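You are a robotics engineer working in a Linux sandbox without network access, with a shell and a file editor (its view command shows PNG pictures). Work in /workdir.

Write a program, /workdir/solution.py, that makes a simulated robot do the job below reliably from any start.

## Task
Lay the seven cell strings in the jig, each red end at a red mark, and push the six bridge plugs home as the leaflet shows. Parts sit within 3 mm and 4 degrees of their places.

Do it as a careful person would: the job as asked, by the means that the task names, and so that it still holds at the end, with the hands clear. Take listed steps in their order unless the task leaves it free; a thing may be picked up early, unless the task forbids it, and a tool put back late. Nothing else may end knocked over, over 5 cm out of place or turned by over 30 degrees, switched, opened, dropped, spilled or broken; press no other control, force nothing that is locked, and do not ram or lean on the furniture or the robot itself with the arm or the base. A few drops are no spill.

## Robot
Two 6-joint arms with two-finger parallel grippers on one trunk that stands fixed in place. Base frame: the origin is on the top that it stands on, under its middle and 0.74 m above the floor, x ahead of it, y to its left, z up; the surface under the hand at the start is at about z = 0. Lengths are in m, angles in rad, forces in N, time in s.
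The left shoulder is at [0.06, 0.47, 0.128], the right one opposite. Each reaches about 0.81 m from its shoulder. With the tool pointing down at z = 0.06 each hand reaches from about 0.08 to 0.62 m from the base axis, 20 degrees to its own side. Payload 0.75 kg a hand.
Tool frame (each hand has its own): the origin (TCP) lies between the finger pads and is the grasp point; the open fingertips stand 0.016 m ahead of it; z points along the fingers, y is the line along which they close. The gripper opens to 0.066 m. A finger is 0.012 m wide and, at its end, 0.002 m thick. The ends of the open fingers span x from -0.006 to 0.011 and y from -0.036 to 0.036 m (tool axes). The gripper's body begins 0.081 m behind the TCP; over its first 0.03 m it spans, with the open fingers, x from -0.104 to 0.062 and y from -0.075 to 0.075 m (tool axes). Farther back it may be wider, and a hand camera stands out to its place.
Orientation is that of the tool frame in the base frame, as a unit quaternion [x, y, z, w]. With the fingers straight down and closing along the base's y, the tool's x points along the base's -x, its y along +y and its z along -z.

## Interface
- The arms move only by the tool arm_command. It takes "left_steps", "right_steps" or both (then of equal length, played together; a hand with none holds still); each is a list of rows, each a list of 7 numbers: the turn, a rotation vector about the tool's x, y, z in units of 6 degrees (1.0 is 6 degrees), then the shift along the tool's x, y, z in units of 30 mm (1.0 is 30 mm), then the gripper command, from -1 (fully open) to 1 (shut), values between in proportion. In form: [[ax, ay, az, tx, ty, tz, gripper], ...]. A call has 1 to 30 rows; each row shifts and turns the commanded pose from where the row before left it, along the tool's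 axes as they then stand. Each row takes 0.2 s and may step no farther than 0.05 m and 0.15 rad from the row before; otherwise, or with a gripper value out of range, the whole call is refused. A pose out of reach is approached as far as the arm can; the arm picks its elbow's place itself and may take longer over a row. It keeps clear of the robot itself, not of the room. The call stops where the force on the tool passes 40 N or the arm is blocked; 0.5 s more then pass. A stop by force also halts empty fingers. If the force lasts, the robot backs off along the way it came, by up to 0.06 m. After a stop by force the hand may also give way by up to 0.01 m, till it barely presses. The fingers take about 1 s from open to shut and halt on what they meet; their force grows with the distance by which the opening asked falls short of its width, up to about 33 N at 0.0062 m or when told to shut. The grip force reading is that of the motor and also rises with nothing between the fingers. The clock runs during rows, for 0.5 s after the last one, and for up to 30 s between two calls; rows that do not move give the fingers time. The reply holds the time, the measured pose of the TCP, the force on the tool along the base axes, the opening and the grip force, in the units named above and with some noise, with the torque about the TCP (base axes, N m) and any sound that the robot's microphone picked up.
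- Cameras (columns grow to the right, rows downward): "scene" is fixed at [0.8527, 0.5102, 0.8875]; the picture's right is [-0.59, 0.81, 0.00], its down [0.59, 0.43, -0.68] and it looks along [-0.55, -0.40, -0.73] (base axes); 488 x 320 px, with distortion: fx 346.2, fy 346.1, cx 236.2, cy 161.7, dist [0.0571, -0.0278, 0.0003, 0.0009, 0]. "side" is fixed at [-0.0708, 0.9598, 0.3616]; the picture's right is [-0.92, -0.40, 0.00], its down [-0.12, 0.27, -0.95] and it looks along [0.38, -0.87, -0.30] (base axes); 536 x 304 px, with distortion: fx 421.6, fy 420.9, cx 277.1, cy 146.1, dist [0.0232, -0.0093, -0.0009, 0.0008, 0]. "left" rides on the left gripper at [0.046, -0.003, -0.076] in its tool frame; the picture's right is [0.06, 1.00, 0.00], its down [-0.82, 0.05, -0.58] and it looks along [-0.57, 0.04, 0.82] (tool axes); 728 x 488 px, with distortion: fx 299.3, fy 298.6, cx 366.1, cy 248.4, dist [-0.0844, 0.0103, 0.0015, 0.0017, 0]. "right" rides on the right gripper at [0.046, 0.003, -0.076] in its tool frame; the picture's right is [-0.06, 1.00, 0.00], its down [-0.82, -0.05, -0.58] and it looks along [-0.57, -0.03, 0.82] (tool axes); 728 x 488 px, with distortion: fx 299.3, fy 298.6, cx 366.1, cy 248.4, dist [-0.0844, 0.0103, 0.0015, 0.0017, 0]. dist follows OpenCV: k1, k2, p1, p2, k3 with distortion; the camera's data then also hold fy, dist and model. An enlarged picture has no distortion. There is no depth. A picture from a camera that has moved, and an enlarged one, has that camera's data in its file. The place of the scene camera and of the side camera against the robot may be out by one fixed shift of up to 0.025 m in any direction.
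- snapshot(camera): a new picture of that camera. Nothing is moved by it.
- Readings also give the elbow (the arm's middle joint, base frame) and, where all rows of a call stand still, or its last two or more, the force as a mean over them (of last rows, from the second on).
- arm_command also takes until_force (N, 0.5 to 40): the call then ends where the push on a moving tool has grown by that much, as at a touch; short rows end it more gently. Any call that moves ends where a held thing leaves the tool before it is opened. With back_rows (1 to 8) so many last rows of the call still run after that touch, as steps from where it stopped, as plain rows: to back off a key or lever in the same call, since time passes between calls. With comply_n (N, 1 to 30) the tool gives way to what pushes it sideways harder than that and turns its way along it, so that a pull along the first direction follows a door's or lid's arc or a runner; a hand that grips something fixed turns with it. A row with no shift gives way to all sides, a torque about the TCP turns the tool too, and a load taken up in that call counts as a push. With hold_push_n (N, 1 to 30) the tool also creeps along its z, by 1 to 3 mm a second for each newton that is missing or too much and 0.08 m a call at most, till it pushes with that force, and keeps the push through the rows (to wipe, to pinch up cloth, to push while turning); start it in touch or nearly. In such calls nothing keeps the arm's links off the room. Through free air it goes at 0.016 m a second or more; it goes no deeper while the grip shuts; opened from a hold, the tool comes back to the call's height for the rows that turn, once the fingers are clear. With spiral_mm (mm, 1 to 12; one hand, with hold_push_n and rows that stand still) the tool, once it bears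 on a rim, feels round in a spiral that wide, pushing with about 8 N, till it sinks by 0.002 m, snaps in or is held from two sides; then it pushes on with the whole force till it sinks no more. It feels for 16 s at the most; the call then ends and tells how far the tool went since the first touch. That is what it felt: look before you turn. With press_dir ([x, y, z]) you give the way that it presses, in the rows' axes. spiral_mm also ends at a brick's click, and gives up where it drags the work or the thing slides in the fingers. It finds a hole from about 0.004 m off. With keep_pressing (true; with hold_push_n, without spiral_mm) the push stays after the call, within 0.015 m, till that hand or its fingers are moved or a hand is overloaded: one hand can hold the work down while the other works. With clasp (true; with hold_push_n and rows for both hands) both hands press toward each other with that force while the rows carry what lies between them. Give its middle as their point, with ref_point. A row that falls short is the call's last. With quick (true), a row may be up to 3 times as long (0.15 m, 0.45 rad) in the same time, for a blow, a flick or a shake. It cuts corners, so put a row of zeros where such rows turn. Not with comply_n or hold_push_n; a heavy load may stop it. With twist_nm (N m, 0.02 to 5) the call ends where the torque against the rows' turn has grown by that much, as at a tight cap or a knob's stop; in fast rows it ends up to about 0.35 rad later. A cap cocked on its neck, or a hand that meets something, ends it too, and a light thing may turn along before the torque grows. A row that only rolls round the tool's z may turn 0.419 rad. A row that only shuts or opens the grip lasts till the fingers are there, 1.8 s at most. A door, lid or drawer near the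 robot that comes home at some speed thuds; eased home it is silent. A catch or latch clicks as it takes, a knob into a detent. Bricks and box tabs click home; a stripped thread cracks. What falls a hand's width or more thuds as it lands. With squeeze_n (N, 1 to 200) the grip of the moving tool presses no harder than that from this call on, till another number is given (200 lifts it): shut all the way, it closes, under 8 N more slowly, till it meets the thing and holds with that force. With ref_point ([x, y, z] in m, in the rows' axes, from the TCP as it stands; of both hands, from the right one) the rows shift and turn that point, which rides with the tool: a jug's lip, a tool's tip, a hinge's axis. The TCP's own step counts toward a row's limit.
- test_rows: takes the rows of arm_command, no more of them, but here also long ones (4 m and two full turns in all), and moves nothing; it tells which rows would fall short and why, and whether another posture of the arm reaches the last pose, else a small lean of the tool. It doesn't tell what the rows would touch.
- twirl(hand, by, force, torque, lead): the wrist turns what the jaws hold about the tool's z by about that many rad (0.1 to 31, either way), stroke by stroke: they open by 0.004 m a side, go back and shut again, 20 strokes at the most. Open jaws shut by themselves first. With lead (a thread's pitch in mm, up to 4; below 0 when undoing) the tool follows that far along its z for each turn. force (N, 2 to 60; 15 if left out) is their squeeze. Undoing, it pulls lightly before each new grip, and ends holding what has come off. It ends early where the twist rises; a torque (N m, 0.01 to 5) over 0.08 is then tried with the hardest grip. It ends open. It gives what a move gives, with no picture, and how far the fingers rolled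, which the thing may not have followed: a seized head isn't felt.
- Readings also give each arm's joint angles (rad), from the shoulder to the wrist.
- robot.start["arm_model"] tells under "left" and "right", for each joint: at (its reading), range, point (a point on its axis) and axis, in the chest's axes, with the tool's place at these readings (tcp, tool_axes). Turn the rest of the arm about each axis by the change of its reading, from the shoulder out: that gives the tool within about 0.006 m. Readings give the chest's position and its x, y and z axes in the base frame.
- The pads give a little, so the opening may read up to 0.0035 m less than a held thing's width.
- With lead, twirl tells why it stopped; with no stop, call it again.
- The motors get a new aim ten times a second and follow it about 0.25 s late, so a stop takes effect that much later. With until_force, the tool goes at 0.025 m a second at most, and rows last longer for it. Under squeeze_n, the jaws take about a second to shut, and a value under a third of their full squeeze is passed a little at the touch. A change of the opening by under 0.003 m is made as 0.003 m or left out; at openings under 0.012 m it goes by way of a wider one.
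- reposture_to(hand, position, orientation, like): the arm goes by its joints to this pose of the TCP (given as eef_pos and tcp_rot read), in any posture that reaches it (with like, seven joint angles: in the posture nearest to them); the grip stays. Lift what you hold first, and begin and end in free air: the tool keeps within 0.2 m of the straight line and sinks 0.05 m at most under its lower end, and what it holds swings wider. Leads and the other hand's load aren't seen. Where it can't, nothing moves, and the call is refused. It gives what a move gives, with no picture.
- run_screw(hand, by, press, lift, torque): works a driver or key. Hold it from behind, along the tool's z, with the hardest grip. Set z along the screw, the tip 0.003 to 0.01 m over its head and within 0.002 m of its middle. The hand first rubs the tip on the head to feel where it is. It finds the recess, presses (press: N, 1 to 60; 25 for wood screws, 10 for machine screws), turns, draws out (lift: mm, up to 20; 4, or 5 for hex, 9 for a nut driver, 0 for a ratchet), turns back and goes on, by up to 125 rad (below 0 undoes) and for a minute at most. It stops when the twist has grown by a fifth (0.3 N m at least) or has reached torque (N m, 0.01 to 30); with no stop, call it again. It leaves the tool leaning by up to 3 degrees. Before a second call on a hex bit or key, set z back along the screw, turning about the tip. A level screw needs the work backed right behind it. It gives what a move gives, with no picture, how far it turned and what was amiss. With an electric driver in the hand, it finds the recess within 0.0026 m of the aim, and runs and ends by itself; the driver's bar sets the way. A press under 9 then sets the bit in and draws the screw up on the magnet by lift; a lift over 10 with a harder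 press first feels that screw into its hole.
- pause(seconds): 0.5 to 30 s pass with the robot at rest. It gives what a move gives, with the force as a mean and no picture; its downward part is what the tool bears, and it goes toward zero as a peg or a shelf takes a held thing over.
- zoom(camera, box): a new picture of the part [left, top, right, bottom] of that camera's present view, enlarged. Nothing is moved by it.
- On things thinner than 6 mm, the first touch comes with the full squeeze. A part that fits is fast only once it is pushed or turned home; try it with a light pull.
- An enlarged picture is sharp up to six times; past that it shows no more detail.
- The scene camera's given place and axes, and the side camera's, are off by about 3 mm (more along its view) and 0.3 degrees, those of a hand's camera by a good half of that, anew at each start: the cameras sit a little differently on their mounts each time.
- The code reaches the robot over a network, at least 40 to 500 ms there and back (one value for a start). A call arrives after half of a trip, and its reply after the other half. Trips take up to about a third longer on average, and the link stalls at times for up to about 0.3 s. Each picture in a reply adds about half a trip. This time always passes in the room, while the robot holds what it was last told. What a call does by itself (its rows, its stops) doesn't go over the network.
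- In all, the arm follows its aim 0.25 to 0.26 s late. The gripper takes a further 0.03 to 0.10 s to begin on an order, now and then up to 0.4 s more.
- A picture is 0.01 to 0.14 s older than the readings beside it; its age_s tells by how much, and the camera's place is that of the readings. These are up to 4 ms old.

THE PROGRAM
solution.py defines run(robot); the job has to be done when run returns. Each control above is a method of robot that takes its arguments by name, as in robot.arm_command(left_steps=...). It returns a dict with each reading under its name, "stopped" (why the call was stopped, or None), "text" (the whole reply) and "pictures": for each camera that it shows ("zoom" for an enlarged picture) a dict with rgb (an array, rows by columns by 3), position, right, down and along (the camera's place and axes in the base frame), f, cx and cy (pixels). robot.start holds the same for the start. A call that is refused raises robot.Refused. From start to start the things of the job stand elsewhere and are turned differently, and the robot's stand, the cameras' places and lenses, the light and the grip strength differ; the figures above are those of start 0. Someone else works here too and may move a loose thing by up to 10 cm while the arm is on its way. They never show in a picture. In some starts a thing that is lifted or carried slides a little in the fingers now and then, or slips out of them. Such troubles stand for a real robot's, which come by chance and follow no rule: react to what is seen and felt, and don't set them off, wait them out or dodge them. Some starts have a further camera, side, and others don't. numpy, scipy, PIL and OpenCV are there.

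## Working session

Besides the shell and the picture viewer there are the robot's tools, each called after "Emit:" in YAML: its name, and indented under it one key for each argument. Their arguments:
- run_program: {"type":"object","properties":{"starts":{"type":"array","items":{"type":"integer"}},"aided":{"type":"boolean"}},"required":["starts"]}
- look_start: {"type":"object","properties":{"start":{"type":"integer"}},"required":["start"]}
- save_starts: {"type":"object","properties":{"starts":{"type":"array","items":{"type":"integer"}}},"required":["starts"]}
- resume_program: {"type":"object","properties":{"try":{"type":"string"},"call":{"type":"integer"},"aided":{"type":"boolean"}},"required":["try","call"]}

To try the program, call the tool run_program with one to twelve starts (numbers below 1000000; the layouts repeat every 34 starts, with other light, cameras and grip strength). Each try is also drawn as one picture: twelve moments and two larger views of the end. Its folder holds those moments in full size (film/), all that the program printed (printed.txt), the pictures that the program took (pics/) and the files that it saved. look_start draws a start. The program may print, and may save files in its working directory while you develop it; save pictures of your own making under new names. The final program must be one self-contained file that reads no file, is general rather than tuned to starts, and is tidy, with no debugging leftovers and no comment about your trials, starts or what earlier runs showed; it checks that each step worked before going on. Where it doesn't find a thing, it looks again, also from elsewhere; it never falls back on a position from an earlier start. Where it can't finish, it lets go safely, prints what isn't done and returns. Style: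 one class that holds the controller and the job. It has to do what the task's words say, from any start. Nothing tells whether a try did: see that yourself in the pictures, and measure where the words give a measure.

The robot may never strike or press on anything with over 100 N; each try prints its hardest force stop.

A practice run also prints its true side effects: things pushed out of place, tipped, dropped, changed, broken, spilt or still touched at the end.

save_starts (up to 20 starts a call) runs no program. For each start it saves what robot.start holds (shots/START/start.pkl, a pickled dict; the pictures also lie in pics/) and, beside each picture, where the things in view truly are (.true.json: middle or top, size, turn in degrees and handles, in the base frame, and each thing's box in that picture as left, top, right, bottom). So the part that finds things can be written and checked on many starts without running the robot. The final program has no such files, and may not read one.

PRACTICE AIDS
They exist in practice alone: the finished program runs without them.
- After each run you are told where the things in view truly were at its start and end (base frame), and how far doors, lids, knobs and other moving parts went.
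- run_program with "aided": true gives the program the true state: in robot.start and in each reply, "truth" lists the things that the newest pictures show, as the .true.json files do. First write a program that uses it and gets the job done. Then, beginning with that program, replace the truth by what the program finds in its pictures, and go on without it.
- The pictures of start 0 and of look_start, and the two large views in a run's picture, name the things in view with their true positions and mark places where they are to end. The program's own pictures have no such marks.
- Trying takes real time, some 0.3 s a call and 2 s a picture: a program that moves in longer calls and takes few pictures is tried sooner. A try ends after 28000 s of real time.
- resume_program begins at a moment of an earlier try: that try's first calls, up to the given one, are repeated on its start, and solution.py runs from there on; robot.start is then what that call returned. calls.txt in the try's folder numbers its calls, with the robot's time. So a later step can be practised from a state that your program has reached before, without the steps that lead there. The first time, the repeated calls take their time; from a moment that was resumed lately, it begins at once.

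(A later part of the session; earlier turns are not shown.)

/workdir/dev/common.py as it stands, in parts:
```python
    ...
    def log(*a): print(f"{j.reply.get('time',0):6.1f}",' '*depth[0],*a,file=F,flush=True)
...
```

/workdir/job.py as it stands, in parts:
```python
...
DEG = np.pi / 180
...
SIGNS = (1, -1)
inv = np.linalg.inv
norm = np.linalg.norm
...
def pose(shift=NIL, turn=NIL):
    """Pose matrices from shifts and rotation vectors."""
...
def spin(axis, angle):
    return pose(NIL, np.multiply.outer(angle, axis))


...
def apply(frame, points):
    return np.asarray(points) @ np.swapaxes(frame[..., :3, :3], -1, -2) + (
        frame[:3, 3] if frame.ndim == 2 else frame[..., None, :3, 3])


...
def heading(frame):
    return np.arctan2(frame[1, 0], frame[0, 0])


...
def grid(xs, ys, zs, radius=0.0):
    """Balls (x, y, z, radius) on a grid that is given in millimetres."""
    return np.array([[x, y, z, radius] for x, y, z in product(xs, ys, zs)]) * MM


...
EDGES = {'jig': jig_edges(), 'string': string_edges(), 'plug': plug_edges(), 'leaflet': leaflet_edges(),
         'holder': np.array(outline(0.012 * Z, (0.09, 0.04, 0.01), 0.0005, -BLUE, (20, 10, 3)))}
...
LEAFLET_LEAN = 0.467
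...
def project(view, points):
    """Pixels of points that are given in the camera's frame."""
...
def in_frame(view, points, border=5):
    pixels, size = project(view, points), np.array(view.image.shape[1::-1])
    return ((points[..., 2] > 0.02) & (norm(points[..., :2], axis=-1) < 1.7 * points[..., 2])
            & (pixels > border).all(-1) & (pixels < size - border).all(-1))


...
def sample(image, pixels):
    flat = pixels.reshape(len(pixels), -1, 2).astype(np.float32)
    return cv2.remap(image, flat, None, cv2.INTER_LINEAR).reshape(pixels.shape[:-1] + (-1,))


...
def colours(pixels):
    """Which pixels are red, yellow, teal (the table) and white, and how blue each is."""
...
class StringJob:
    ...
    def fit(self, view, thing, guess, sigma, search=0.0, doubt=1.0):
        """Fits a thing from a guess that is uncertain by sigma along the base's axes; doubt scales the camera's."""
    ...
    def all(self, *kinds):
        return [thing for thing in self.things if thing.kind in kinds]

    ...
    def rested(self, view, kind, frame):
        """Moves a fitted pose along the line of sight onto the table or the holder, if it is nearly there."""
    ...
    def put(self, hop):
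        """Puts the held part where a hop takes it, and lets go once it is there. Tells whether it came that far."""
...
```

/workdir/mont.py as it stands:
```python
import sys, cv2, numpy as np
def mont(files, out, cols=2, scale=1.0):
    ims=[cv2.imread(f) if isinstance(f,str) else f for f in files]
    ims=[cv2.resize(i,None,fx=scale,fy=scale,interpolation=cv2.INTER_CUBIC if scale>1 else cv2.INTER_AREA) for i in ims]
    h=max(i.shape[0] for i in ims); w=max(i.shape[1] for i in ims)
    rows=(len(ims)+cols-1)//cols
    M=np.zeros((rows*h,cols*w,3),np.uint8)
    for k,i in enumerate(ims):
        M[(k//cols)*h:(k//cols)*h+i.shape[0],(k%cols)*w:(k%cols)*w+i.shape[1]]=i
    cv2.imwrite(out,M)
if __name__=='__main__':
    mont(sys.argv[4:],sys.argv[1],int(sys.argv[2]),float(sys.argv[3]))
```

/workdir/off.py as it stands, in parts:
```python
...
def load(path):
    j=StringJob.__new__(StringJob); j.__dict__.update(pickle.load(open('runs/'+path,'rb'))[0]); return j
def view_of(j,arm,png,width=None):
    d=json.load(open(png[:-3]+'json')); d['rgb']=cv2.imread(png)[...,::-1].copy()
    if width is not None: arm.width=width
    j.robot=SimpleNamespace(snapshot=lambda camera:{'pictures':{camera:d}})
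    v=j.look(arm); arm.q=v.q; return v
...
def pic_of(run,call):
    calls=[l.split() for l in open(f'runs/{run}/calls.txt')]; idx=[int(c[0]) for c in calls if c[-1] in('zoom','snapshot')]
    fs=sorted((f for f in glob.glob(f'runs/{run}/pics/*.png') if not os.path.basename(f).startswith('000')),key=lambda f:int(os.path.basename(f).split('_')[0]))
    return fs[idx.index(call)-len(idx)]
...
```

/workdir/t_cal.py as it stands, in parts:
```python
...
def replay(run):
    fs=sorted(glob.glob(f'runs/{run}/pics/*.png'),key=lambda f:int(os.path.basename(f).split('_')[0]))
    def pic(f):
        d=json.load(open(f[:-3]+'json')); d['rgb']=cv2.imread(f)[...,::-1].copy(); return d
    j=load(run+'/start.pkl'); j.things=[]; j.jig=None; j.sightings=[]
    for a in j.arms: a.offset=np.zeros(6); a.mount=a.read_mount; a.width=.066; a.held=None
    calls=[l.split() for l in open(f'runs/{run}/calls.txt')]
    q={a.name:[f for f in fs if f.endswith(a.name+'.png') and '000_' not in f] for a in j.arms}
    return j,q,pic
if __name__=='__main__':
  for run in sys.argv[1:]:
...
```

View /workdir/runs/036_start23/film.png

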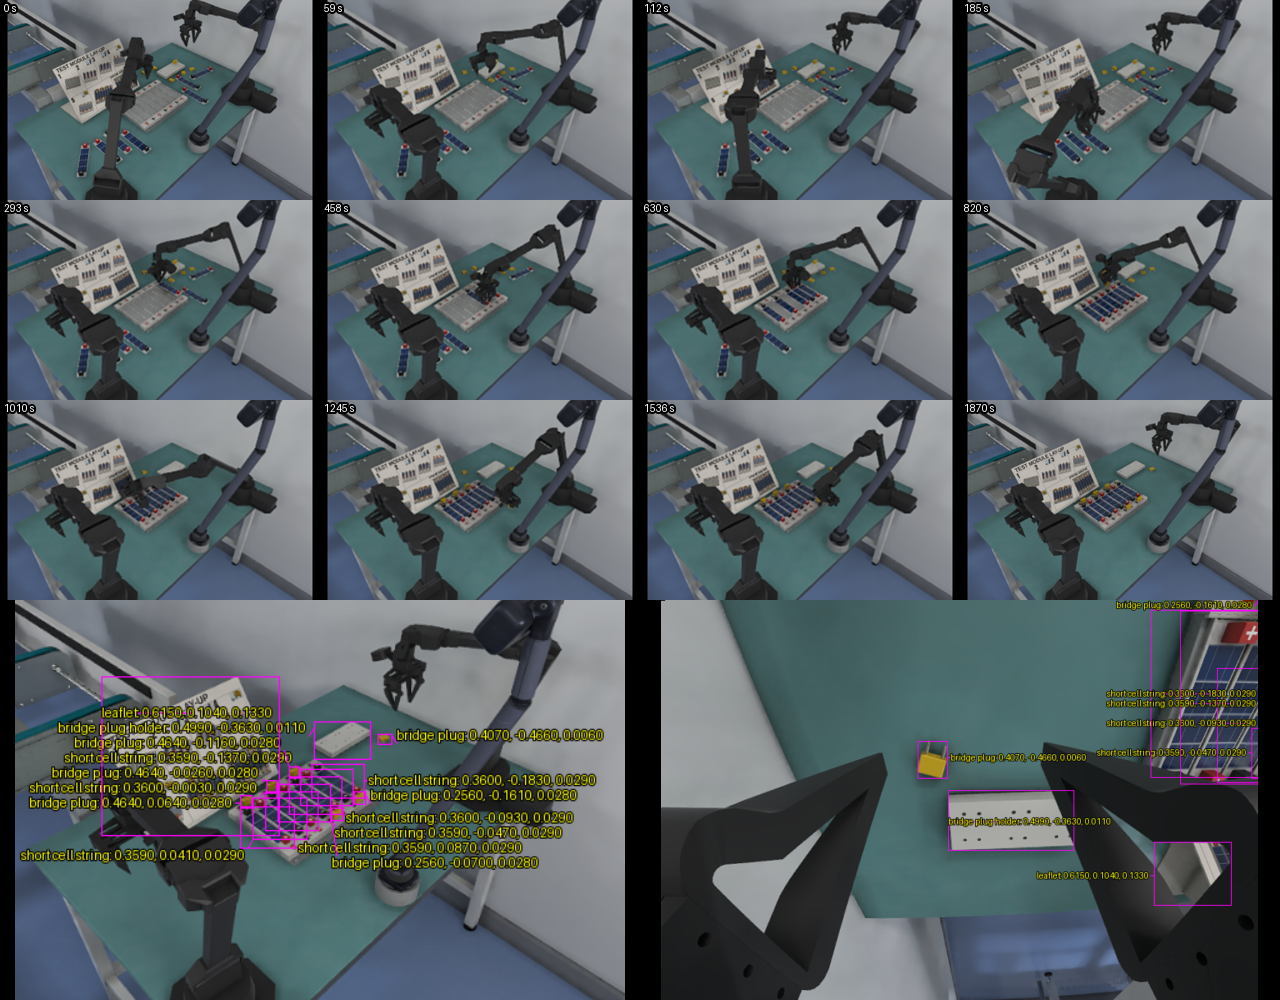

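```bash
cd /workdir && grep -E "add ->|prepare|survey" runs/036_start23/trace.txt | cut -c1-150; sed -n '/fill == bridge plug 3/,/fill == bridge plug 4/p' runs/036_start23/trace.txt | cut -c1-160 | head -70; cat t_v.py; cat off.py | head -40
```

```text
   7.2   add -> jig [375.1 -43.3  27.6] z [0.1 0.  1. ]
  68.1   survey ('leaflet', 'holder', 'string', 'plug')
  73.8    add -> holder [ 498.5 -368.8    0. ] z [-0.  0.  1.]
  73.8    add -> string [ 340.  -343.5    0. ] z [ 0. -0.  1.]
  73.8    add -> string [ 232.3 -272.8    0. ] z [ 0. -0.  1.]
  73.8    add -> plug [ 425.6 -390.5   14.2] z [-1.  0.  0.]
  73.8    add -> plug [ 424.4 -279.5    6.4] z [-1.  0. -0.]
  73.8    add -> plug [ 519.8 -430.5   22. ] z [ 0. -0.  1.]
  93.6    add -> string [271.6 321.3   0. ] z [0. 0. 1.]
  93.6    add -> string [282.4 253.9  -0. ] z [ 0. -0.  1.]
  93.6    add -> string [221.6 191.7   0. ] z [-0.  0.  1.]
 106.1    add -> plug [ 594.5 -232.4    6.1] z [-1.  0. -0.]
 106.1    add -> plug [580.5  68.4  -2.2] z [-1.  0. -0.]
 145.3    add -> plug [ 586.3 -304.6   13. ] z [-1. -0.  0.]
 156.2    add -> string [ 332.6 -476.8    0. ] z [0. 0. 1.]
 185.2    add -> string [309.2 426.2   0. ] z [-0.  0.  1.]
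 258.6    add -> leaflet [520.9 100.8   0. ] z [-0.5  0.   0.9]
 258.6  prepare -> (True, {'jig': 1, 'string': 7, 'plug': 6, 'holder': 1, 'leaflet': 1})
 661.8    survey {'string'}
 665.2     add -> string [220.  194.4   0. ] z [-0.  0.  1.]
1397.0    add -> plug [ 592.7 -230.9    5.3] z [-1.   0.   0.1]
 984.9  fill == bridge plug 3
 984.9   pick right [ 586.3 -304.6   13. ] > [463.8  61.4  33.7] lean -50 cost 1.74 bridge plug 3
 990.8    measure -> 0.84 62 [ 4.1 -0.   5.5 -0.6 -1.2  0.9]
1002.5    measure -> 1.00 36 [-0.6  0.4 -2.9 -1.1 -0.2  0.5]
1002.5   pick -> True w 0.0288
1002.5   put right [ 586.8 -298.1   42. ] > [463.8  61.4  33.7] lean -50 cost 1.37 bridge plug 3
1012.1    measure -> 0.92 35 [ 0.1 -0.4  1.3  0.1  1.7 -0.1]
1012.1    insert 
1012.1      measure -> 0.92 33 [-0.2 -0.1 -1.5  0.2 -0.1  0.1]
1012.1     sight_pins -> [-2.5  0.  12.7] rot [-0.2  1.3  0.2] jig wide 0.41 7 [0. 0. 0.]
1023.6     settle -> True off [-0.1  1.9  2.6]
1023.6     sight_pins -> [0.  2.7 5.4] rot [-0.5  0.5  0.6] jig wide 0.50 11 [0. 0. 0.]
1033.8     settle -> True off [-1.   0.5  3.6]
1033.8      measure -> 0.89 34 [ 0.1 -1.  -0.7  0.3 -0.1 -0.1]
1033.8     sight_pins -> [-1.   1.4  5.4] rot [0.2 0.  0.2] jig wide 0.92 11 [0. 0. 0.]
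1043.8     settle -> True off [-0.5  1.1  2.3]
1043.8     sight_pins -> [-0.4  1.3  5. ] rot [0.3 0.1 0.1] jig wide 0.35 6 [0. 0. 0.]
1047.4     press right lean 49.6
1049.1     play_rows -> f 3 tip [ 0.7 -0.8 -1.4] rot [ 0.7  1.1 -0.3] F 14.5  
1050.2     sight_pins -> [ 1.6  2.1 -6.9] rot [-1.3 -1.5  0.1] jig wide 0.00 0 [0. 0. 0.]
1050.2     press right lean 48.3
1053.9     play_rows -> f 5.5 tip [-0.9  0.4 -3.2] rot [ 1.3  2.1 -0.5] F 19.8 SNAP 
1055.0      measure -> 1.00 37 [-1.2 -0.8 -0.3  0.1  2.5  0.4]
1055.0     sight_pins -> [  1.9   2.2 -11.1] rot [-2.4 -1.6  0.1] jig wide 0.00 0 [0. 0. 0.]
1055.0    insert -> True
1062.7     measure -> 0.98 51 [-0.2 -1.1 -0.7 -0.6  0.8  0.4]
1062.7    sits -> True [-0.2  0.3  0.1  3.2  0.8  0.5]
1062.7   push_home 
1081.2    measure -> 0.98 61 [-1.3  0.9  2.8  1.9  1.7 -0.4]
1090.9    press left lean 0.5
1092.7    play_rows -> f 3 tip [-1.3  1.9 -3.4] rot [ 0.7  0.5 -0.1] F 11.1  
1094.4    play_rows -> f 6 tip [-0.9  2.6 -2.8] rot [0.4 0.4 0.1] F 15.2  
1096.1    play_rows -> f 9 tip [-1.4  2.5 -3.5] rot [0.3 0.5 0.1] F 11.8  
1097.8    play_rows -> f 12 tip [-1.6  2.1 -2.7] rot [0.1 0.4 0.1] F 15.0  
1099.5    play_rows -> f 15 tip [-1.5  2.5 -3.3] rot [ 0.2  0.4 -0.1] F 19.6  
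1101.2    play_rows -> f 18 tip [-1.7  2.9 -3.7] rot [0.1 0.4 0. ] F 22.5  
1103.0    play_rows -> f 21 tip [-1.7  2.6 -4. ] rot [0.  0.4 0. ] F 23.6  
1104.7    play_rows -> f 23 tip [-1.7  3.  -3.7] rot [0.2 0.5 0. ] F 24.0  
1110.0     measure -> 0.82 51 [-0.3 -1.1  0.9  0.6 -0.1 -0.4]
1110.0    sits -> False [ 0.8  0.3  2.2  0.6 -0.7 -0.3]
1110.0   push_home 
1119.9    measure -> 0.95 59 [ 0.7  1.3  1.   0.6 -0.4  0.2]
1133.0    settle -> True off [-0.3  1.  -4.6]
1134.9    press left lean 3.9
1136.6    play_rows -> f 3 tip [ 0.1 -0.2 -0.9] rot [-0.  -0.   0.1] F 2.9  
1138.3    play_rows -> f 6 tip [-0.  -0.  -0.6] rot [-0.  -0.   0.1] F 7.9  
1140.0    play_rows -> f 9 tip [ 0.1 -0.2 -0.9] rot [-0.  -0.   0.1] F 12.8  
1141.8    play_rows -> f 12 tip [ 0.2 -0.2 -0.2] rot [-0.5 -0.   0.3] F 18.9  
1143.5    play_rows -> f 15 tip [-0.4 -0.1 -1. ] rot [-0.3  0.2  0.3] F 17.8  
1145.2    play_rows -> f 18 tip [-0.3 -0.2 -0.4] rot [-0.3  0.2  0.3] F 24.4  
1147.0    play_rows -> f 21 tip [-0.4 -0.1 -1. ] rot [-0.3  0.2  0.3] F 27.5  
1148.7    play_rows -> f 23 tip [-0.3 -0.2 -0.6] rot [-0.5  0.   0.3] F 30.1  
1154.0    sits -> False [-0.7  0.   2.  -0.8 -0.2 -0.4]
1154.0   push_home 
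1163.7    measure -> 0.89 55 [-2.1  0.3  1.3 -0.6  0.3  0.4]
1171.9    press left lean 0.2
1173.6    play_rows -> f 3 tip [ 0.1  0.5 -2. ] rot [-0.1 -0.3 -0. ] F 6.7  
1175.3    play_rows -> f 6 tip [-0.   0.6 -1.7] rot [-0.1 -0.2 -0. ] F 14.5  
1177.1    play_rows -> f 9 tip [-0.1  0.3 -1.6] rot [-0.1  0.1 -0.1] F 11.1  
1178.8    play_rows -> f 12 tip [-0.2  0.4 -2. ] rot [-0.2  0.  -0.2] F 15.1  
1180.5    play_rows -> f 15 tip [-0.1  0.3 -1.4] rot [-0.2 -0.  -0.1] F 18.3  
1182.2    play_rows -> f 18 tip [-0.5  0.1 -2.5] rot [-0.2  0.1 -0.1] F 22.4  
1184.0    play_rows -> f 21 tip [-0.1  0.3 -2.1] rot [-0.3 -0.1 -0.1] F 29.6  
1185.7    play_rows -> f 23 tip [-0.7  0.3 -2. ] rot [-0.2  0.1 -0.2] F 24.1  
1190.9    sits -> False [ 1.   0.   2.6  0.2 -0.4 -0.1]
1190.9    examine bridge plug 3
1198.3      measure -> 0.98 61 [ 2.2 -0.6 -1.3  0.5 -0.   0.1]
1198.3     sits -> True [-0.3  0.3  0.8 -0.3 -0.4  0. ]
1198.3  fill == bridge plug 4
from off import *
import subprocess
run=sys.argv[1]; fs=[pic_at(run,float(t)) for t in sys.argv[4:]]
print(fs); subprocess.run(['python3','mont.py','v/m.png',sys.argv[2],sys.argv[3]]+fs)
import json,pickle,sys
from job import *
exec(open('dev/common.py').read())
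def load(path):
    j=StringJob.__new__(StringJob); j.__dict__.update(pickle.load(open('runs/'+path,'rb'))[0]); return j
def view_of(j,arm,png,width=None):
    d=json.load(open(png[:-3]+'json')); d['rgb']=cv2.imread(png)[...,::-1].copy()
    if width is not None: arm.width=width
    j.robot=SimpleNamespace(snapshot=lambda camera:{'pictures':{camera:d}})
    v=j.look(arm); arm.q=v.q; return v
import glob,os
def pic_of(run,call):
    calls=[l.split() for l in open(f'runs/{run}/calls.txt')]; idx=[int(c[0]) for c in calls if c[-1] in('zoom','snapshot')]
    fs=sorted((f for f in glob.glob(f'runs/{run}/pics/*.png') if not os.path.basename(f).startswith('000')),key=lambda f:int(os.path.basename(f).split('_')[0]))
    return fs[idx.index(call)-len(idx)]
def pic_at(run,time):
    calls=[l.split() for l in open(f'runs/{run}/calls.txt')]
    c=min((c for c in calls if c[-1] in('zoom','snapshot')),key=lambda c:abs(float(c[1])-time)+.001*int(c[0]))
    return pic_of(run,int(c[0]))
def both(j,v,*pairs):
    im=v.image[...,2::-1].astype(np.uint8)
    for t,r in pairs:
        o=overlay(j,v,t,r); im=np.where((o!=v.image[...,2::-1]).any(2)[...,None],o,im)
    return im
```

```bash
cd /workdir && head -45 runs/036_start23/calls.txt | awk '{printf "%s ", $0; if (NR%3==0) print ""}' | cut -c1-200; grep -H "add -> leaflet" runs/03[4-6]_start*/trace.txt | cut -c1-100; ls runs/036_start23/pics/*.png | head -24 | xargs -n1 basename | tr '\n' ' '; python3 mont.py v/m.png 4 0.5 $(ls runs/036_start23/pics/*.png | grep -v /000 | head -14)
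```

```text
1 1.0 s reposture_to 2 2.1 s reposture_to 3 4.2 s arm_command 
4 7.2 s arm_command 5 7.6 s snapshot 6 8.2 s snapshot 
7 11.7 s arm_command 8 12.1 s snapshot 9 15.4 s arm_command 
10 15.8 s snapshot 11 19.3 s arm_command 12 19.8 s snapshot 
13 23.7 s arm_command 14 24.1 s snapshot 15 31.4 s arm_command 
16 32.7 s arm_command 17 33.1 s snapshot 18 38.0 s arm_command 
19 42.5 s arm_command 20 42.9 s snapshot 21 43.6 s snapshot 
22 46.9 s arm_command 23 47.3 s snapshot 24 50.8 s arm_command 
25 51.2 s snapshot 26 54.8 s arm_command 27 55.2 s snapshot 
28 59.2 s arm_command 29 59.6 s snapshot 30 67.0 s arm_command 
31 68.1 s arm_command 32 68.5 s snapshot 33 73.8 s arm_command 
34 74.3 s snapshot 35 75.6 s zoom 36 77.2 s zoom 
37 78.8 s zoom 38 80.9 s zoom 39 83.0 s zoom 
40 84.7 s zoom 41 86.4 s zoom 42 90.4 s arm_command 
43 93.6 s arm_command 44 94.0 s snapshot 45 94.8 s zoom 
runs/034_start10/trace.txt:  62.1   add -> leaflet [469.5 189.    0. ] z [-0.5  0.   0.9]
runs/034_start11/trace.txt:  66.1    add -> leaflet [482.4 101.4   0. ] z [-0.5  0.   0.9]
runs/034_start5/trace.txt:  91.3    add -> leaflet [542.3  74.    0. ] z [-0.5 -0.   0.9]
runs/034_start9/trace.txt:  57.7   add -> leaflet [542.5 107.3   0. ] z [-0.5  0.   0.9]
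runs/035_start12/trace.txt:  61.7   add -> leaflet [538.8  93.1   0. ] z [-0.5 -0.   0.9]
runs/035_start13/trace.txt:  61.1   add -> leaflet [522.6 134.6   0. ] z [-0.5  0.   0.9]
runs/035_start14/trace.txt: 147.2    add -> leaflet [518.9  67.5   0. ] z [-0.5  0.   0.9]
runs/035_start16/trace.txt: 102.0    add -> leaflet [532.5  31.8   0. ] z [-0.4 -0.   0.9]
runs/035_start17/trace.txt: 150.0    add -> leaflet [538.5  78.6   0. ] z [-0.5  0.   0.9]
runs/035_start18/trace.txt:  61.9   add -> leaflet [530.5  80.7   0. ] z [-0.5 -0.   0.9]
runs/035_start19/trace.txt: 152.9    add -> leaflet [545.6  67.9   0. ] z [-0.4  0.   0.9]
runs/035_start7/trace.txt:  55.9   add -> leaflet [528.  148.9  -0. ] z [-0.5  0.   0.9]
runs/036_start20/trace.txt:  97.8    add -> leaflet [522.1  75.7   0. ] z [-0.5 -0.   0.9]
runs/036_start21/trace.txt:  61.3   add -> leaflet [481.9 215.3   0. ] z [-0.5  0.   0.9]
runs/036_start22/trace.txt:  63.8    add -> leaflet [482.6 105.8   0. ] z [-0.5  0.   0.9]
runs/036_start23/trace.txt: 258.6    add -> leaflet [520.9 100.8   0. ] z [-0.5  0.   0.9]
runs/036_start25/trace.txt:  66.8   add -> leaflet [528.3 184.1   0. ] z [-0.5  0.   0.9]
runs/036_start26/trace.txt: 226.2    add -> leaflet [541.8 104.5   0. ] z [-0.5  0.   0.9]
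runs/036_start28/trace.txt:  68.8    add -> leaflet [467.2 111.5   0. ] z [-0.5  0.   0.9]
runs/036_start29/trace.txt:  97.5    add -> leaflet [529.1  61.2   0. ] z [-0.5  0.   0.9]
runs/036_start30/trace.txt: 114.8    add -> leaflet [498.   75.5   0. ] z [-0.4 -0.   0.9]
runs/036_start31/trace.txt: 107.4    add -> leaflet [543.4  62.    0. ] z [-0.5 -0.   0.9]
runs/036_start32/trace.txt: 242.7    add -> leaflet [543.  58.   0.] z [-0.5  0.   0.9]
runs/036_start33/trace.txt: 112.1    add -> leaflet [539.   30.1   0. ] z [-0.5  0.   0.9]
000_left.png 000_right.png 000_scene.png 000_side.png 006_left.png 007_left.png 009_left.png 012_left.png 014_left.png 017_left.png 021_left.png 025_right.png 026_right.png 029_right.png 032_right.png 034_right.png 037_right.png 041_right.png 044_right.png 045_zoom.png 046_zoom.png 047_zoom.png 048_zoom.png 050_zoom.png 
```

View /workdir/v/m.png

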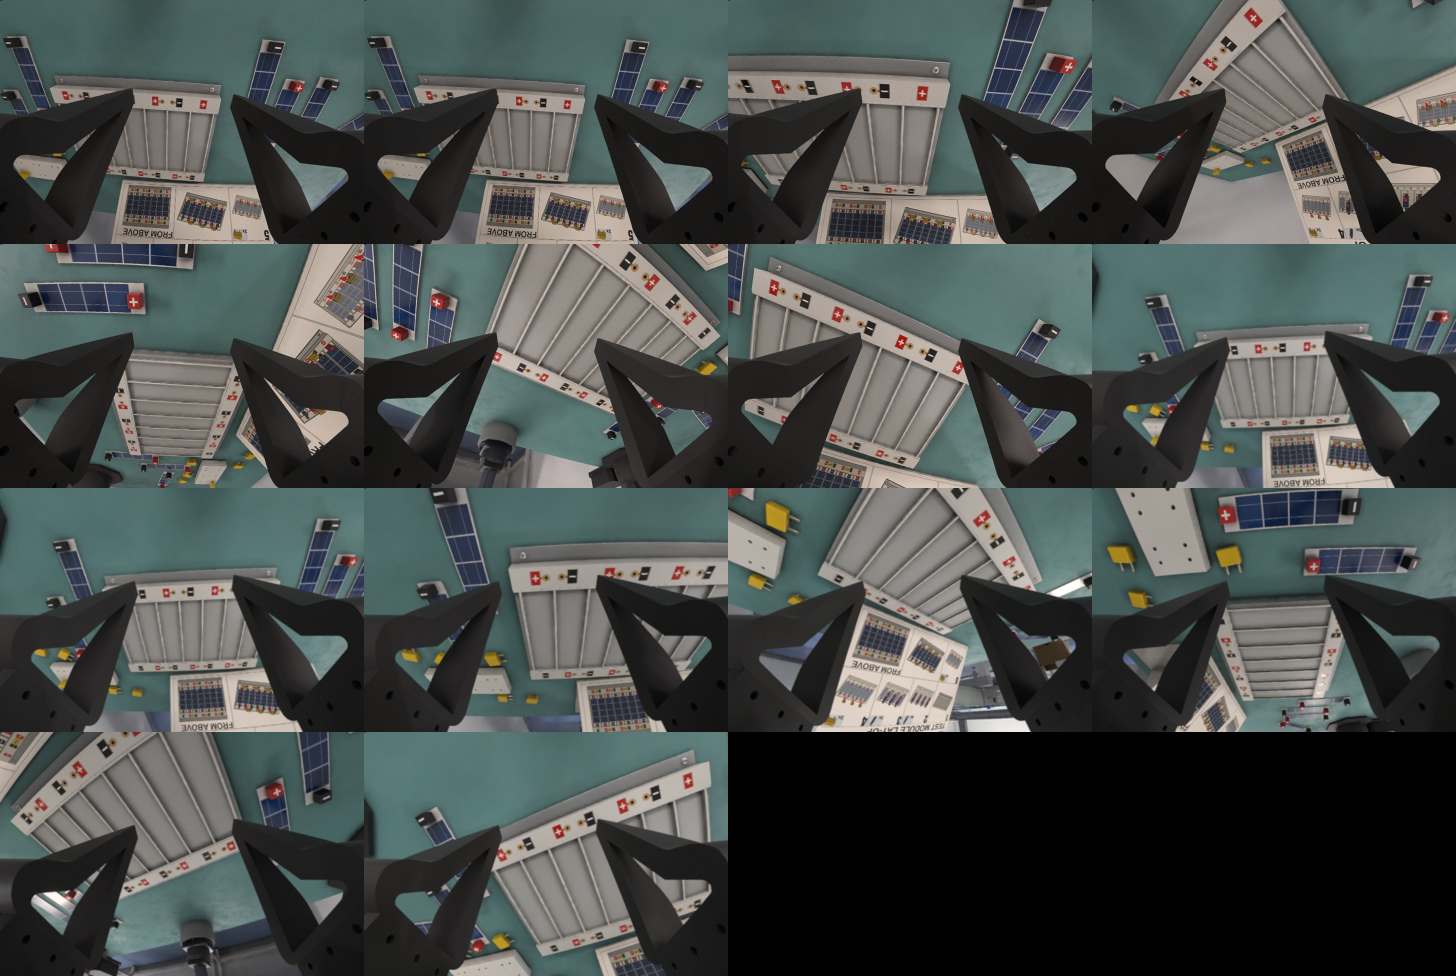

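```bash
cd /workdir && cat > t_leaf.py <<'E'
from off import *
import re,time
def views_of(run):
    j=load(run+'/start.pkl')
    t=float([l for l in open(f'runs/{run}/trace.txt') if 'survey' in l][0].split()[0])
    calls=[l.split() for l in open(f'runs/{run}/calls.txt')]
    idx=[int(c[0]) for c in calls if c[-1]=='snapshot' and float(c[1])<t+0.9]
    vs=[]
    for c in idx:
        f=pic_of(run,c); arm=j.left if 'left' in f else j.right
        vs.append(view_of(j,arm,f,0.066))
    keep=[v for k,v in enumerate(vs) if k+1==len(vs) or norm(v.pose-vs[k+1].pose)>0.01]
    return j,keep
def guess(j,views):
    places=grid(range(130,360,10),range(-300,401,15),(0,))[:,None,:3]+j.jig.pose[0,3]*X
    frames=(pose(places,np.outer(np.arange(-15,16,3)*DEG,Z))@spin(Y,LEAFLET_LEAN)).reshape(-1,4,4)
    edges=EDGES['leaflet'][::2]; score=0
    for view in views:
        inner,outer=(apply(inv(view.pose)@frames,edges[:,:3]-s*0.008*edges[:,6:9]) for s in SIGNS)
        a,b=(colours(sample(view.image,project(view,p))) for p in (inner,outer))
        score+=(in_frame(view,inner)*(1.0*(a.white&b.teal)-a.teal)).sum(1)
    return frames[score.argmax()],score.max()
if __name__=='__main__':
  for run in sorted(os.path.basename(os.path.dirname(p)) for p in glob.glob('runs/03[0-9]_*/start.pkl')):
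    try: j,views=views_of(run)
    except Exception as e: print(run,'skip',repr(e)[:60]); continue
    L=j.all('leaflet')
    if not L: print(run,'none'); continue
    t0=time.process_time(); g,s=guess(j,views); dt=time.process_time()-t0
    j.things=j.all('jig'); thing=SimpleNamespace(kind='leaflet'); frame=g; count=0; log=[]
    for view in views:
        r=j.fit(view,thing,frame,[0.02,0.02,0.001,0.005,0.005,0.08],0.03); log.append(f'{r.count}/{r.seen}')
        if r.share>0.55 and r.count>max(count,35): frame,count=j.rested(view,'leaflet',r.pose),r.count
    print(run,len(views),f'{s:.0f} {dt:.1f}s',((g-L[0].pose)[:2,3]*1e3).round(),round((heading(g)-heading(L[0].pose))/DEG,1),'|',count,((frame-L[0].pose)[:2,3]*1e3).round(),' '.join(log))
E
python3 t_leaf.py
```

```text
030_start0 12 87 5.7s [-1. -9.] 1.4 | 65 [ 0. -0.] 35/35 19/19 38/54 14/14 0/0 19/19 27/27 13/13 65/96 23/23 0/0 0/0
030_start24 12 97 4.6s [ 2. -4.] 1.1 | 60 [ 0. -0.] 27/32 19/19 23/48 0/0 0/0 20/20 24/24 10/13 60/96 20/21 0/0 0/0
030_start6 15 136 6.5s [-4. -4.] 0.3 | 57 [0. 0.] 21/22 19/19 37/56 17/17 0/0 16/17 32/33 34/34 23/27 24/24 17/17 57/77 19/19 0/0 0/0
031_start15 12 106 5.5s [-2. -5.] -0.3 | 60 [ 0. -0.] 21/21 20/20 31/51 11/12 0/0 16/16 31/32 16/16 60/78 19/19 0/0 0/0
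031_start19 12 109 5.9s [-8. -2.] 0.0 | 63 [-0.  5.] 32/32 24/24 35/53 17/18 0/0 14/14 28/29 14/14 63/89 21/21 0/0 0/0
031_start2 12 86 4.4s [ 1. -9.] -0.0 | 71 [ 0. -0.] 20/20 19/19 30/50 0/0 0/0 18/19 31/31 13/13 71/96 22/22 0/0 0/0
031_start27 12 96 3.9s [-3. -2.] 0.9 | 48 [-0.  3.] 18/18 21/22 36/55 14/19 0/0 16/18 25/30 17/17 48/71 20/20 0/0 0/0
031_start3 12 97 4.0s [ -0. -10.] 0.1 | 73 [ 0. -0.] 32/34 20/20 32/52 0/0 0/0 16/16 26/26 12/12 73/96 21/21 0/0 0/0
031_start4 12 88 3.7s [-2. -1.] 2.5 | 70 [-0. -0.] 32/33 24/24 22/43 0/0 0/0 17/18 23/23 0/0 70/96 19/19 0/0 0/0
034_start10 12 93 5.1s [-7. -9.] 0.5 | 58 [-0.  0.] 29/29 24/26 17/35 0/0 0/0 20/21 23/23 0/0 58/82 23/23 0/0 0/0
034_start11 12 96 3.4s [ -3. -11.] 0.3 | 0 [ -3. -11.] 20/20 25/25 24/45 18/21 0/0 13/17 28/28 16/16 30/49 20/20 0/0 0/0
034_start12 skip IndexError('list index out of range')
034_start5 12 102 3.9s [-4.  1.] 0.5 | 0 [-4.  1.] 29/29 20/20 21/40 0/0 0/0 14/14 23/24 14/14 34/55 21/21 0/0 0/0
034_start7 skip IndexError('list index out of range')
034_start9 12 105 5.3s [ 1. -2.] -0.1 | 44 [ 0. -0.] 34/37 20/20 19/37 0/0 0/0 15/15 25/25 13/13 44/62 22/22 0/0 0/0
035_start12 12 97 5.2s [ 1. -3.] -0.4 | 36 [0. 0.] 34/37 20/20 21/39 0/0 0/0 17/17 26/27 13/13 36/56 21/21 0/0 0/0
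035_start13 12 67 5.0s [-2.  0.] 0.0 | 46 [-0. -0.] 32/33 26/26 19/37 0/0 0/0 15/18 23/23 0/0 46/76 24/24 0/0 0/0
035_start14 12 91 3.8s [-1. -7.] 0.7 | 0 [-1. -7.] 26/26 19/19 24/42 16/16 0/0 18/18 26/30 16/16 29/53 21/21 0/0 0/0
035_start16 12 114 4.0s [-3. -2.] 0.5 | 0 [-3. -2.] 31/31 20/20 26/44 19/20 0/0 16/17 30/31 16/16 32/52 20/20 0/0 0/0
035_start17 12 107 2.7s [ 0. -4.] -0.5 | 0 [ 0. -4.] 29/31 20/20 21/38 0/0 0/0 16/16 30/30 14/14 34/55 21/21 0/0 0/0
035_start18 12 82 2.8s [ 3. -6.] -1.4 | 36 [0. 0.] 31/32 20/20 25/45 10/21 0/0 15/15 31/31 15/15 36/56 24/24 0/0 0/0
035_start19 12 108 2.6s [-3. -8.] -0.1 | 0 [-3. -8.] 32/32 24/24 23/44 17/18 0/0 13/13 29/29 14/14 33/54 20/20 0/0 0/0
035_start7 12 87 2.7s [-2.  1.] -0.8 | 42 [ 0. -0.] 30/33 23/23 22/39 0/0 0/0 22/22 25/25 13/13 42/62 22/22 0/0 0/0
036_start20 12 87 2.7s [-1. -1.] 1.9 | 0 [-1. -1.] 29/35 18/18 23/42 7/17 0/0 18/18 27/27 13/13 33/52 23/23 0/0 0/0
036_start21 12 93 2.6s [ 0. -5.] 0.5 | 52 [ 0. -0.] 26/28 24/25 18/35 0/0 0/0 20/20 21/21 0/0 52/76 23/23 0/0 0/0
036_start22 12 100 2.6s [ 0. -1.] 1.1 | 0 [ 0. -1.] 29/34 21/21 26/42 0/0 0/0 16/16 25/25 15/15 33/51 20/20 0/0 0/0
036_start23 12 71 3.2s [ -2. -11.] 1.4 | 0 [ -2. -11.] 29/34 19/19 18/40 15/15 0/0 16/20 25/25 14/14 35/56 23/23 0/0 0/0
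036_start25 12 76 2.8s [-1. -4.] 3.1 | 50 [ 0. -0.] 29/29 24/24 25/35 0/0 0/0 21/21 22/23 0/0 50/75 26/26 0/0 0/0
036_start26 12 95 2.7s [3. 0.] -2.0 | 0 [3. 0.] 33/36 20/20 20/38 0/0 0/0 16/16 26/27 13/13 31/52 21/21 0/0 0/0
036_start28 12 99 2.8s [-0. -6.] 0.6 | 0 [-0. -6.] 27/32 0/0 24/47 17/17 0/0 19/20 22/24 16/16 30/49 22/22 0/0 0/0
036_start29 12 110 2.7s [-1. -1.] 0.7 | 0 [-1. -1.] 23/23 20/20 22/39 0/0 0/0 14/14 27/27 15/15 27/45 20/20 0/0 0/0
036_start30 12 108 2.6s [-13.  -1.] -0.7 | 0 [-13.  -1.] 27/37 26/26 26/44 15/19 0/0 17/17 25/25 17/17 29/50 19/19 0/0 0/0
036_start31 12 110 2.6s [ 1. -2.] 0.1 | 0 [ 1. -2.] 31/33 26/27 21/42 17/19 0/0 14/14 29/29 15/15 31/50 19/19 0/0 0/0
036_start32 12 83 2.5s [  1. -13.] -0.1 | 0 [  1. -13.] 33/36 27/27 25/43 17/18 0/0 15/15 32/33 14/16 33/51 18/18 0/0 0/0
036_start33 12 116 2.1s [-5. -0.] 0.1 | 0 [-5. -0.] 33/36 26/26 27/44 18/19 0/0 16/16 29/32 16/16 29/49 19/19 0/0 0/0
```

```bash
cd /workdir && python3 t_v.py 036_start23 2 0.8 1011.4 1012.1 1043.3 1043.8; grep -c "" runs/036_start23/calls.txt; grep -h "sight_pins" runs/03[56]_start*/trace.txt | awk '{for(i=1;i<=NF;i++) if($i=="jig"){ok=($(i+2)>0.6 && $(i+3)>15); print $(i+1), ok}}' | sort | uniq -c
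```

```text
['runs/036_start23/pics/567_zoom.png', 'runs/036_start23/pics/567_zoom.png', 'runs/036_start23/pics/590_zoom.png', 'runs/036_start23/pics/590_zoom.png']
935
    166 wide 0
    566 wide 1
    252 zoom 1
```

View /workdir/v/m.png

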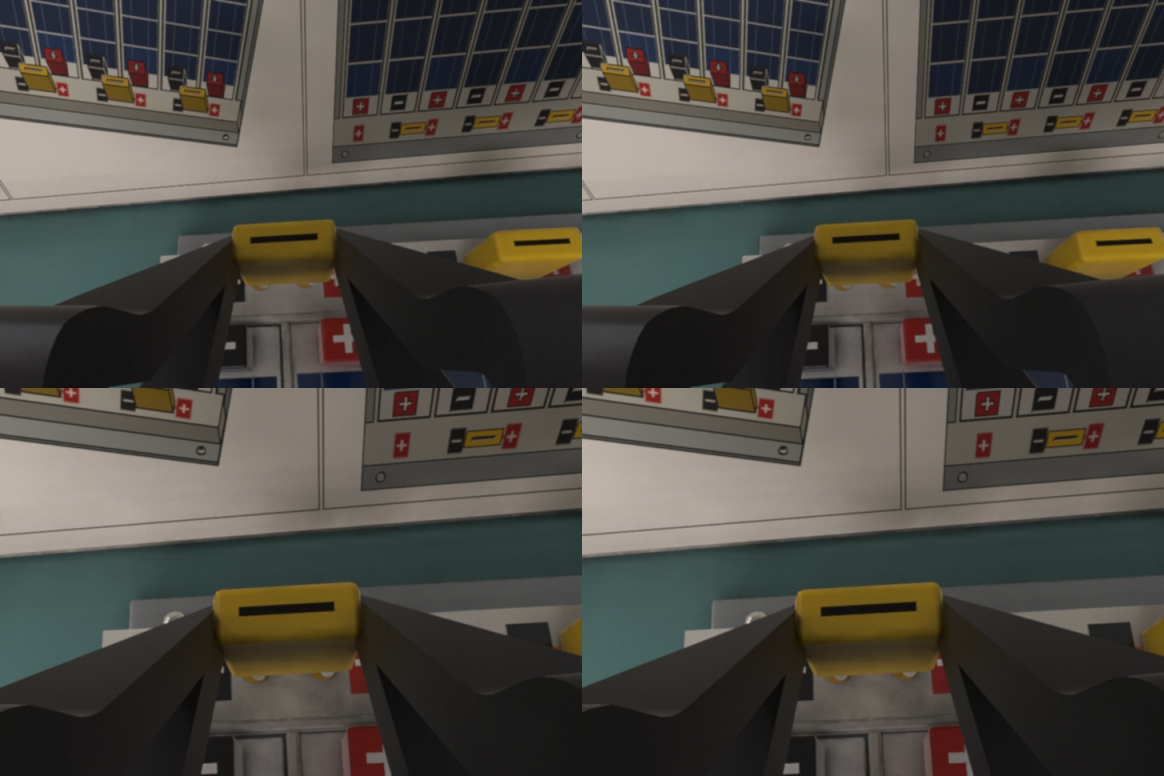

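```bash
cd /workdir && python3 - <<'E'
import re,glob,collections
rows=[]
for f in sorted(glob.glob('/workdir/runs/03[4-6]_start*/trace.txt')):
    cur=None;put=None
    for l in open(f):
        if ' put ' in l and '->' not in l: put=l
        if re.search(r' insert $',l.rstrip('\n')): cur=dict(f=f.split('/')[-2],lean=int(re.search(r'lean (-?\d+)',put)[1]),name=put.split('cost')[1][6:].strip(),t0=float(l.split()[0]),presses=0,blind=0,n=0,mem=0)
        if cur:
            if 'sight_pins' in l:
                cur['n']+=1; cur['blind']+='[0. 0. 0.]' in l.split('jig')[1]
            if '-> f 3 ' in l: cur['presses']+=1
            if 'insert ->' in l: cur['ok']='True' in l; cur['dt']=float(l.split()[0])-cur['t0']; rows.append(cur); cur=None
by=collections.defaultdict(list)
for r in rows: by[r['lean']].append(r)
for k in sorted(by): print(k,len(by[k]),'ok',sum(r['ok'] for r in by[k]),'presses',collections.Counter(r['presses'] for r in by[k]),'blind',sum(r['blind']>0 for r in by[k]))
for r in rows:
    if r['blind'] or not r['ok'] or r['presses']>2: print(r)
E
```

```text
-60 6 ok 6 presses Counter({1: 3, 2: 2, 6: 1}) blind 0
-59 2 ok 2 presses Counter({1: 2}) blind 0
-50 21 ok 18 presses Counter({1: 9, 2: 6, 7: 2, 0: 2, 3: 1, 5: 1}) blind 1
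-49 7 ok 5 presses Counter({3: 2, 1: 2, 7: 2, 4: 1}) blind 0
-45 1 ok 1 presses Counter({1: 1}) blind 0
-43 20 ok 20 presses Counter({1: 17, 2: 2, 3: 1}) blind 0
-42 47 ok 47 presses Counter({1: 37, 2: 6, 3: 3, 5: 1}) blind 2
-36 1 ok 1 presses Counter({1: 1}) blind 0
19 1 ok 1 presses Counter({2: 1}) blind 0
20 35 ok 35 presses Counter({1: 27, 2: 6, 5: 2}) blind 0
21 10 ok 10 presses Counter({1: 7, 2: 3}) blind 0
33 1 ok 1 presses Counter({1: 1}) blind 0
42 1 ok 1 presses Counter({1: 1}) blind 0
{'f': '034_start10', 'lean': 20, 'name': 'bridge plug 1', 't0': 476.7, 'presses': 5, 'blind': 0, 'n': 22, 'mem': 0, 'ok': True, 'dt': 90.59999999999997}
{'f': '034_start5', 'lean': -50, 'name': 'bridge plug 6', 't0': 1202.8, 'presses': 7, 'blind': 0, 'n': 29, 'mem': 0, 'ok': True, 'dt': 160.0}
{'f': '034_start9', 'lean': -42, 'name': 'bridge plug 3', 't0': 727.4, 'presses': 1, 'blind': 1, 'n': 4, 'mem': 0, 'ok': True, 'dt': 17.300000000000068}
{'f': '035_start12', 'lean': -60, 'name': 'bridge plug 4', 't0': 838.4, 'presses': 6, 'blind': 0, 'n': 31, 'mem': 0, 'ok': True, 'dt': 150.10000000000002}
{'f': '035_start14', 'lean': -42, 'name': 'bridge plug 2', 't0': 556.5, 'presses': 5, 'blind': 0, 'n': 24, 'mem': 0, 'ok': True, 'dt': 89.0}
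{'f': '035_start14', 'lean': -49, 'name': 'bridge plug 4', 't0': 820.8, 'presses': 3, 'blind': 0, 'n': 14, 'mem': 0, 'ok': True, 'dt': 53.30000000000007}
{'f': '035_start16', 'lean': -50, 'name': 'bridge plug 3', 't0': 669.7, 'presses': 3, 'blind': 0, 'n': 14, 'mem': 0, 'ok': True, 'dt': 88.59999999999991}
{'f': '035_start17', 'lean': -50, 'name': 'bridge plug 3', 't0': 574.2, 'presses': 0, 'blind': 0, 'n': 2, 'mem': 0, 'ok': False, 'dt': 15.599999999999909}
{'f': '035_start17', 'lean': -49, 'name': 'bridge plug 3', 't0': 593.0, 'presses': 4, 'blind': 0, 'n': 19, 'mem': 0, 'ok': True, 'dt': 69.10000000000002}
{'f': '035_start18', 'lean': -42, 'name': 'bridge plug 6', 't0': 1051.6, 'presses': 3, 'blind': 0, 'n': 16, 'mem': 0, 'ok': True, 'dt': 58.80000000000018}
{'f': '035_start19', 'lean': -42, 'name': 'bridge plug 3', 't0': 746.0, 'presses': 3, 'blind': 0, 'n': 13, 'mem': 0, 'ok': True, 'dt': 74.10000000000002}
{'f': '036_start20', 'lean': -50, 'name': 'bridge plug 3', 't0': 663.1, 'presses': 7, 'blind': 0, 'n': 35, 'mem': 0, 'ok': False, 'dt': 142.79999999999995}
{'f': '036_start20', 'lean': -49, 'name': 'bridge plug 3', 't0': 809.1, 'presses': 7, 'blind': 0, 'n': 35, 'mem': 0, 'ok': False, 'dt': 140.0}
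{'f': '036_start20', 'lean': -49, 'name': 'bridge plug 3', 't0': 952.4, 'presses': 3, 'blind': 0, 'n': 16, 'mem': 0, 'ok': True, 'dt': 53.200000000000045}
{'f': '036_start22', 'lean': -42, 'name': 'bridge plug 2', 't0': 530.1, 'presses': 3, 'blind': 0, 'n': 17, 'mem': 0, 'ok': True, 'dt': 84.29999999999995}
{'f': '036_start23', 'lean': -50, 'name': 'bridge plug 3', 't0': 1012.1, 'presses': 1, 'blind': 6, 'n': 6, 'mem': 0, 'ok': True, 'dt': 42.89999999999998}
{'f': '036_start23', 'lean': -43, 'name': 'bridge plug 4', 't0': 1291.9, 'presses': 3, 'blind': 0, 'n': 14, 'mem': 0, 'ok': True, 'dt': 54.399999999999864}
{'f': '036_start25', 'lean': -50, 'name': 'bridge plug 3', 't0': 834.5, 'presses': 0, 'blind': 0, 'n': 2, 'mem': 0, 'ok': False, 'dt': 22.200000000000045}
{'f': '036_start25', 'lean': -49, 'name': 'bridge plug 3', 't0': 860.6, 'presses': 7, 'blind': 0, 'n': 31, 'mem': 0, 'ok': False, 'dt': 219.30000000000007}
{'f': '036_start26', 'lean': 20, 'name': 'bridge plug 1', 't0': 561.7, 'presses': 5, 'blind': 0, 'n': 22, 'mem': 0, 'ok': True, 'dt': 77.19999999999993}
{'f': '036_start31', 'lean': -42, 'name': 'bridge plug 3', 't0': 708.3, 'presses': 2, 'blind': 10, 'n': 10, 'mem': 0, 'ok': True, 'dt': 49.0}
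{'f': '036_start32', 'lean': -50, 'name': 'bridge plug 6', 't0': 1182.2, 'presses': 5, 'blind': 0, 'n': 22, 'mem': 0, 'ok': True, 'dt': 96.29999999999995}
```

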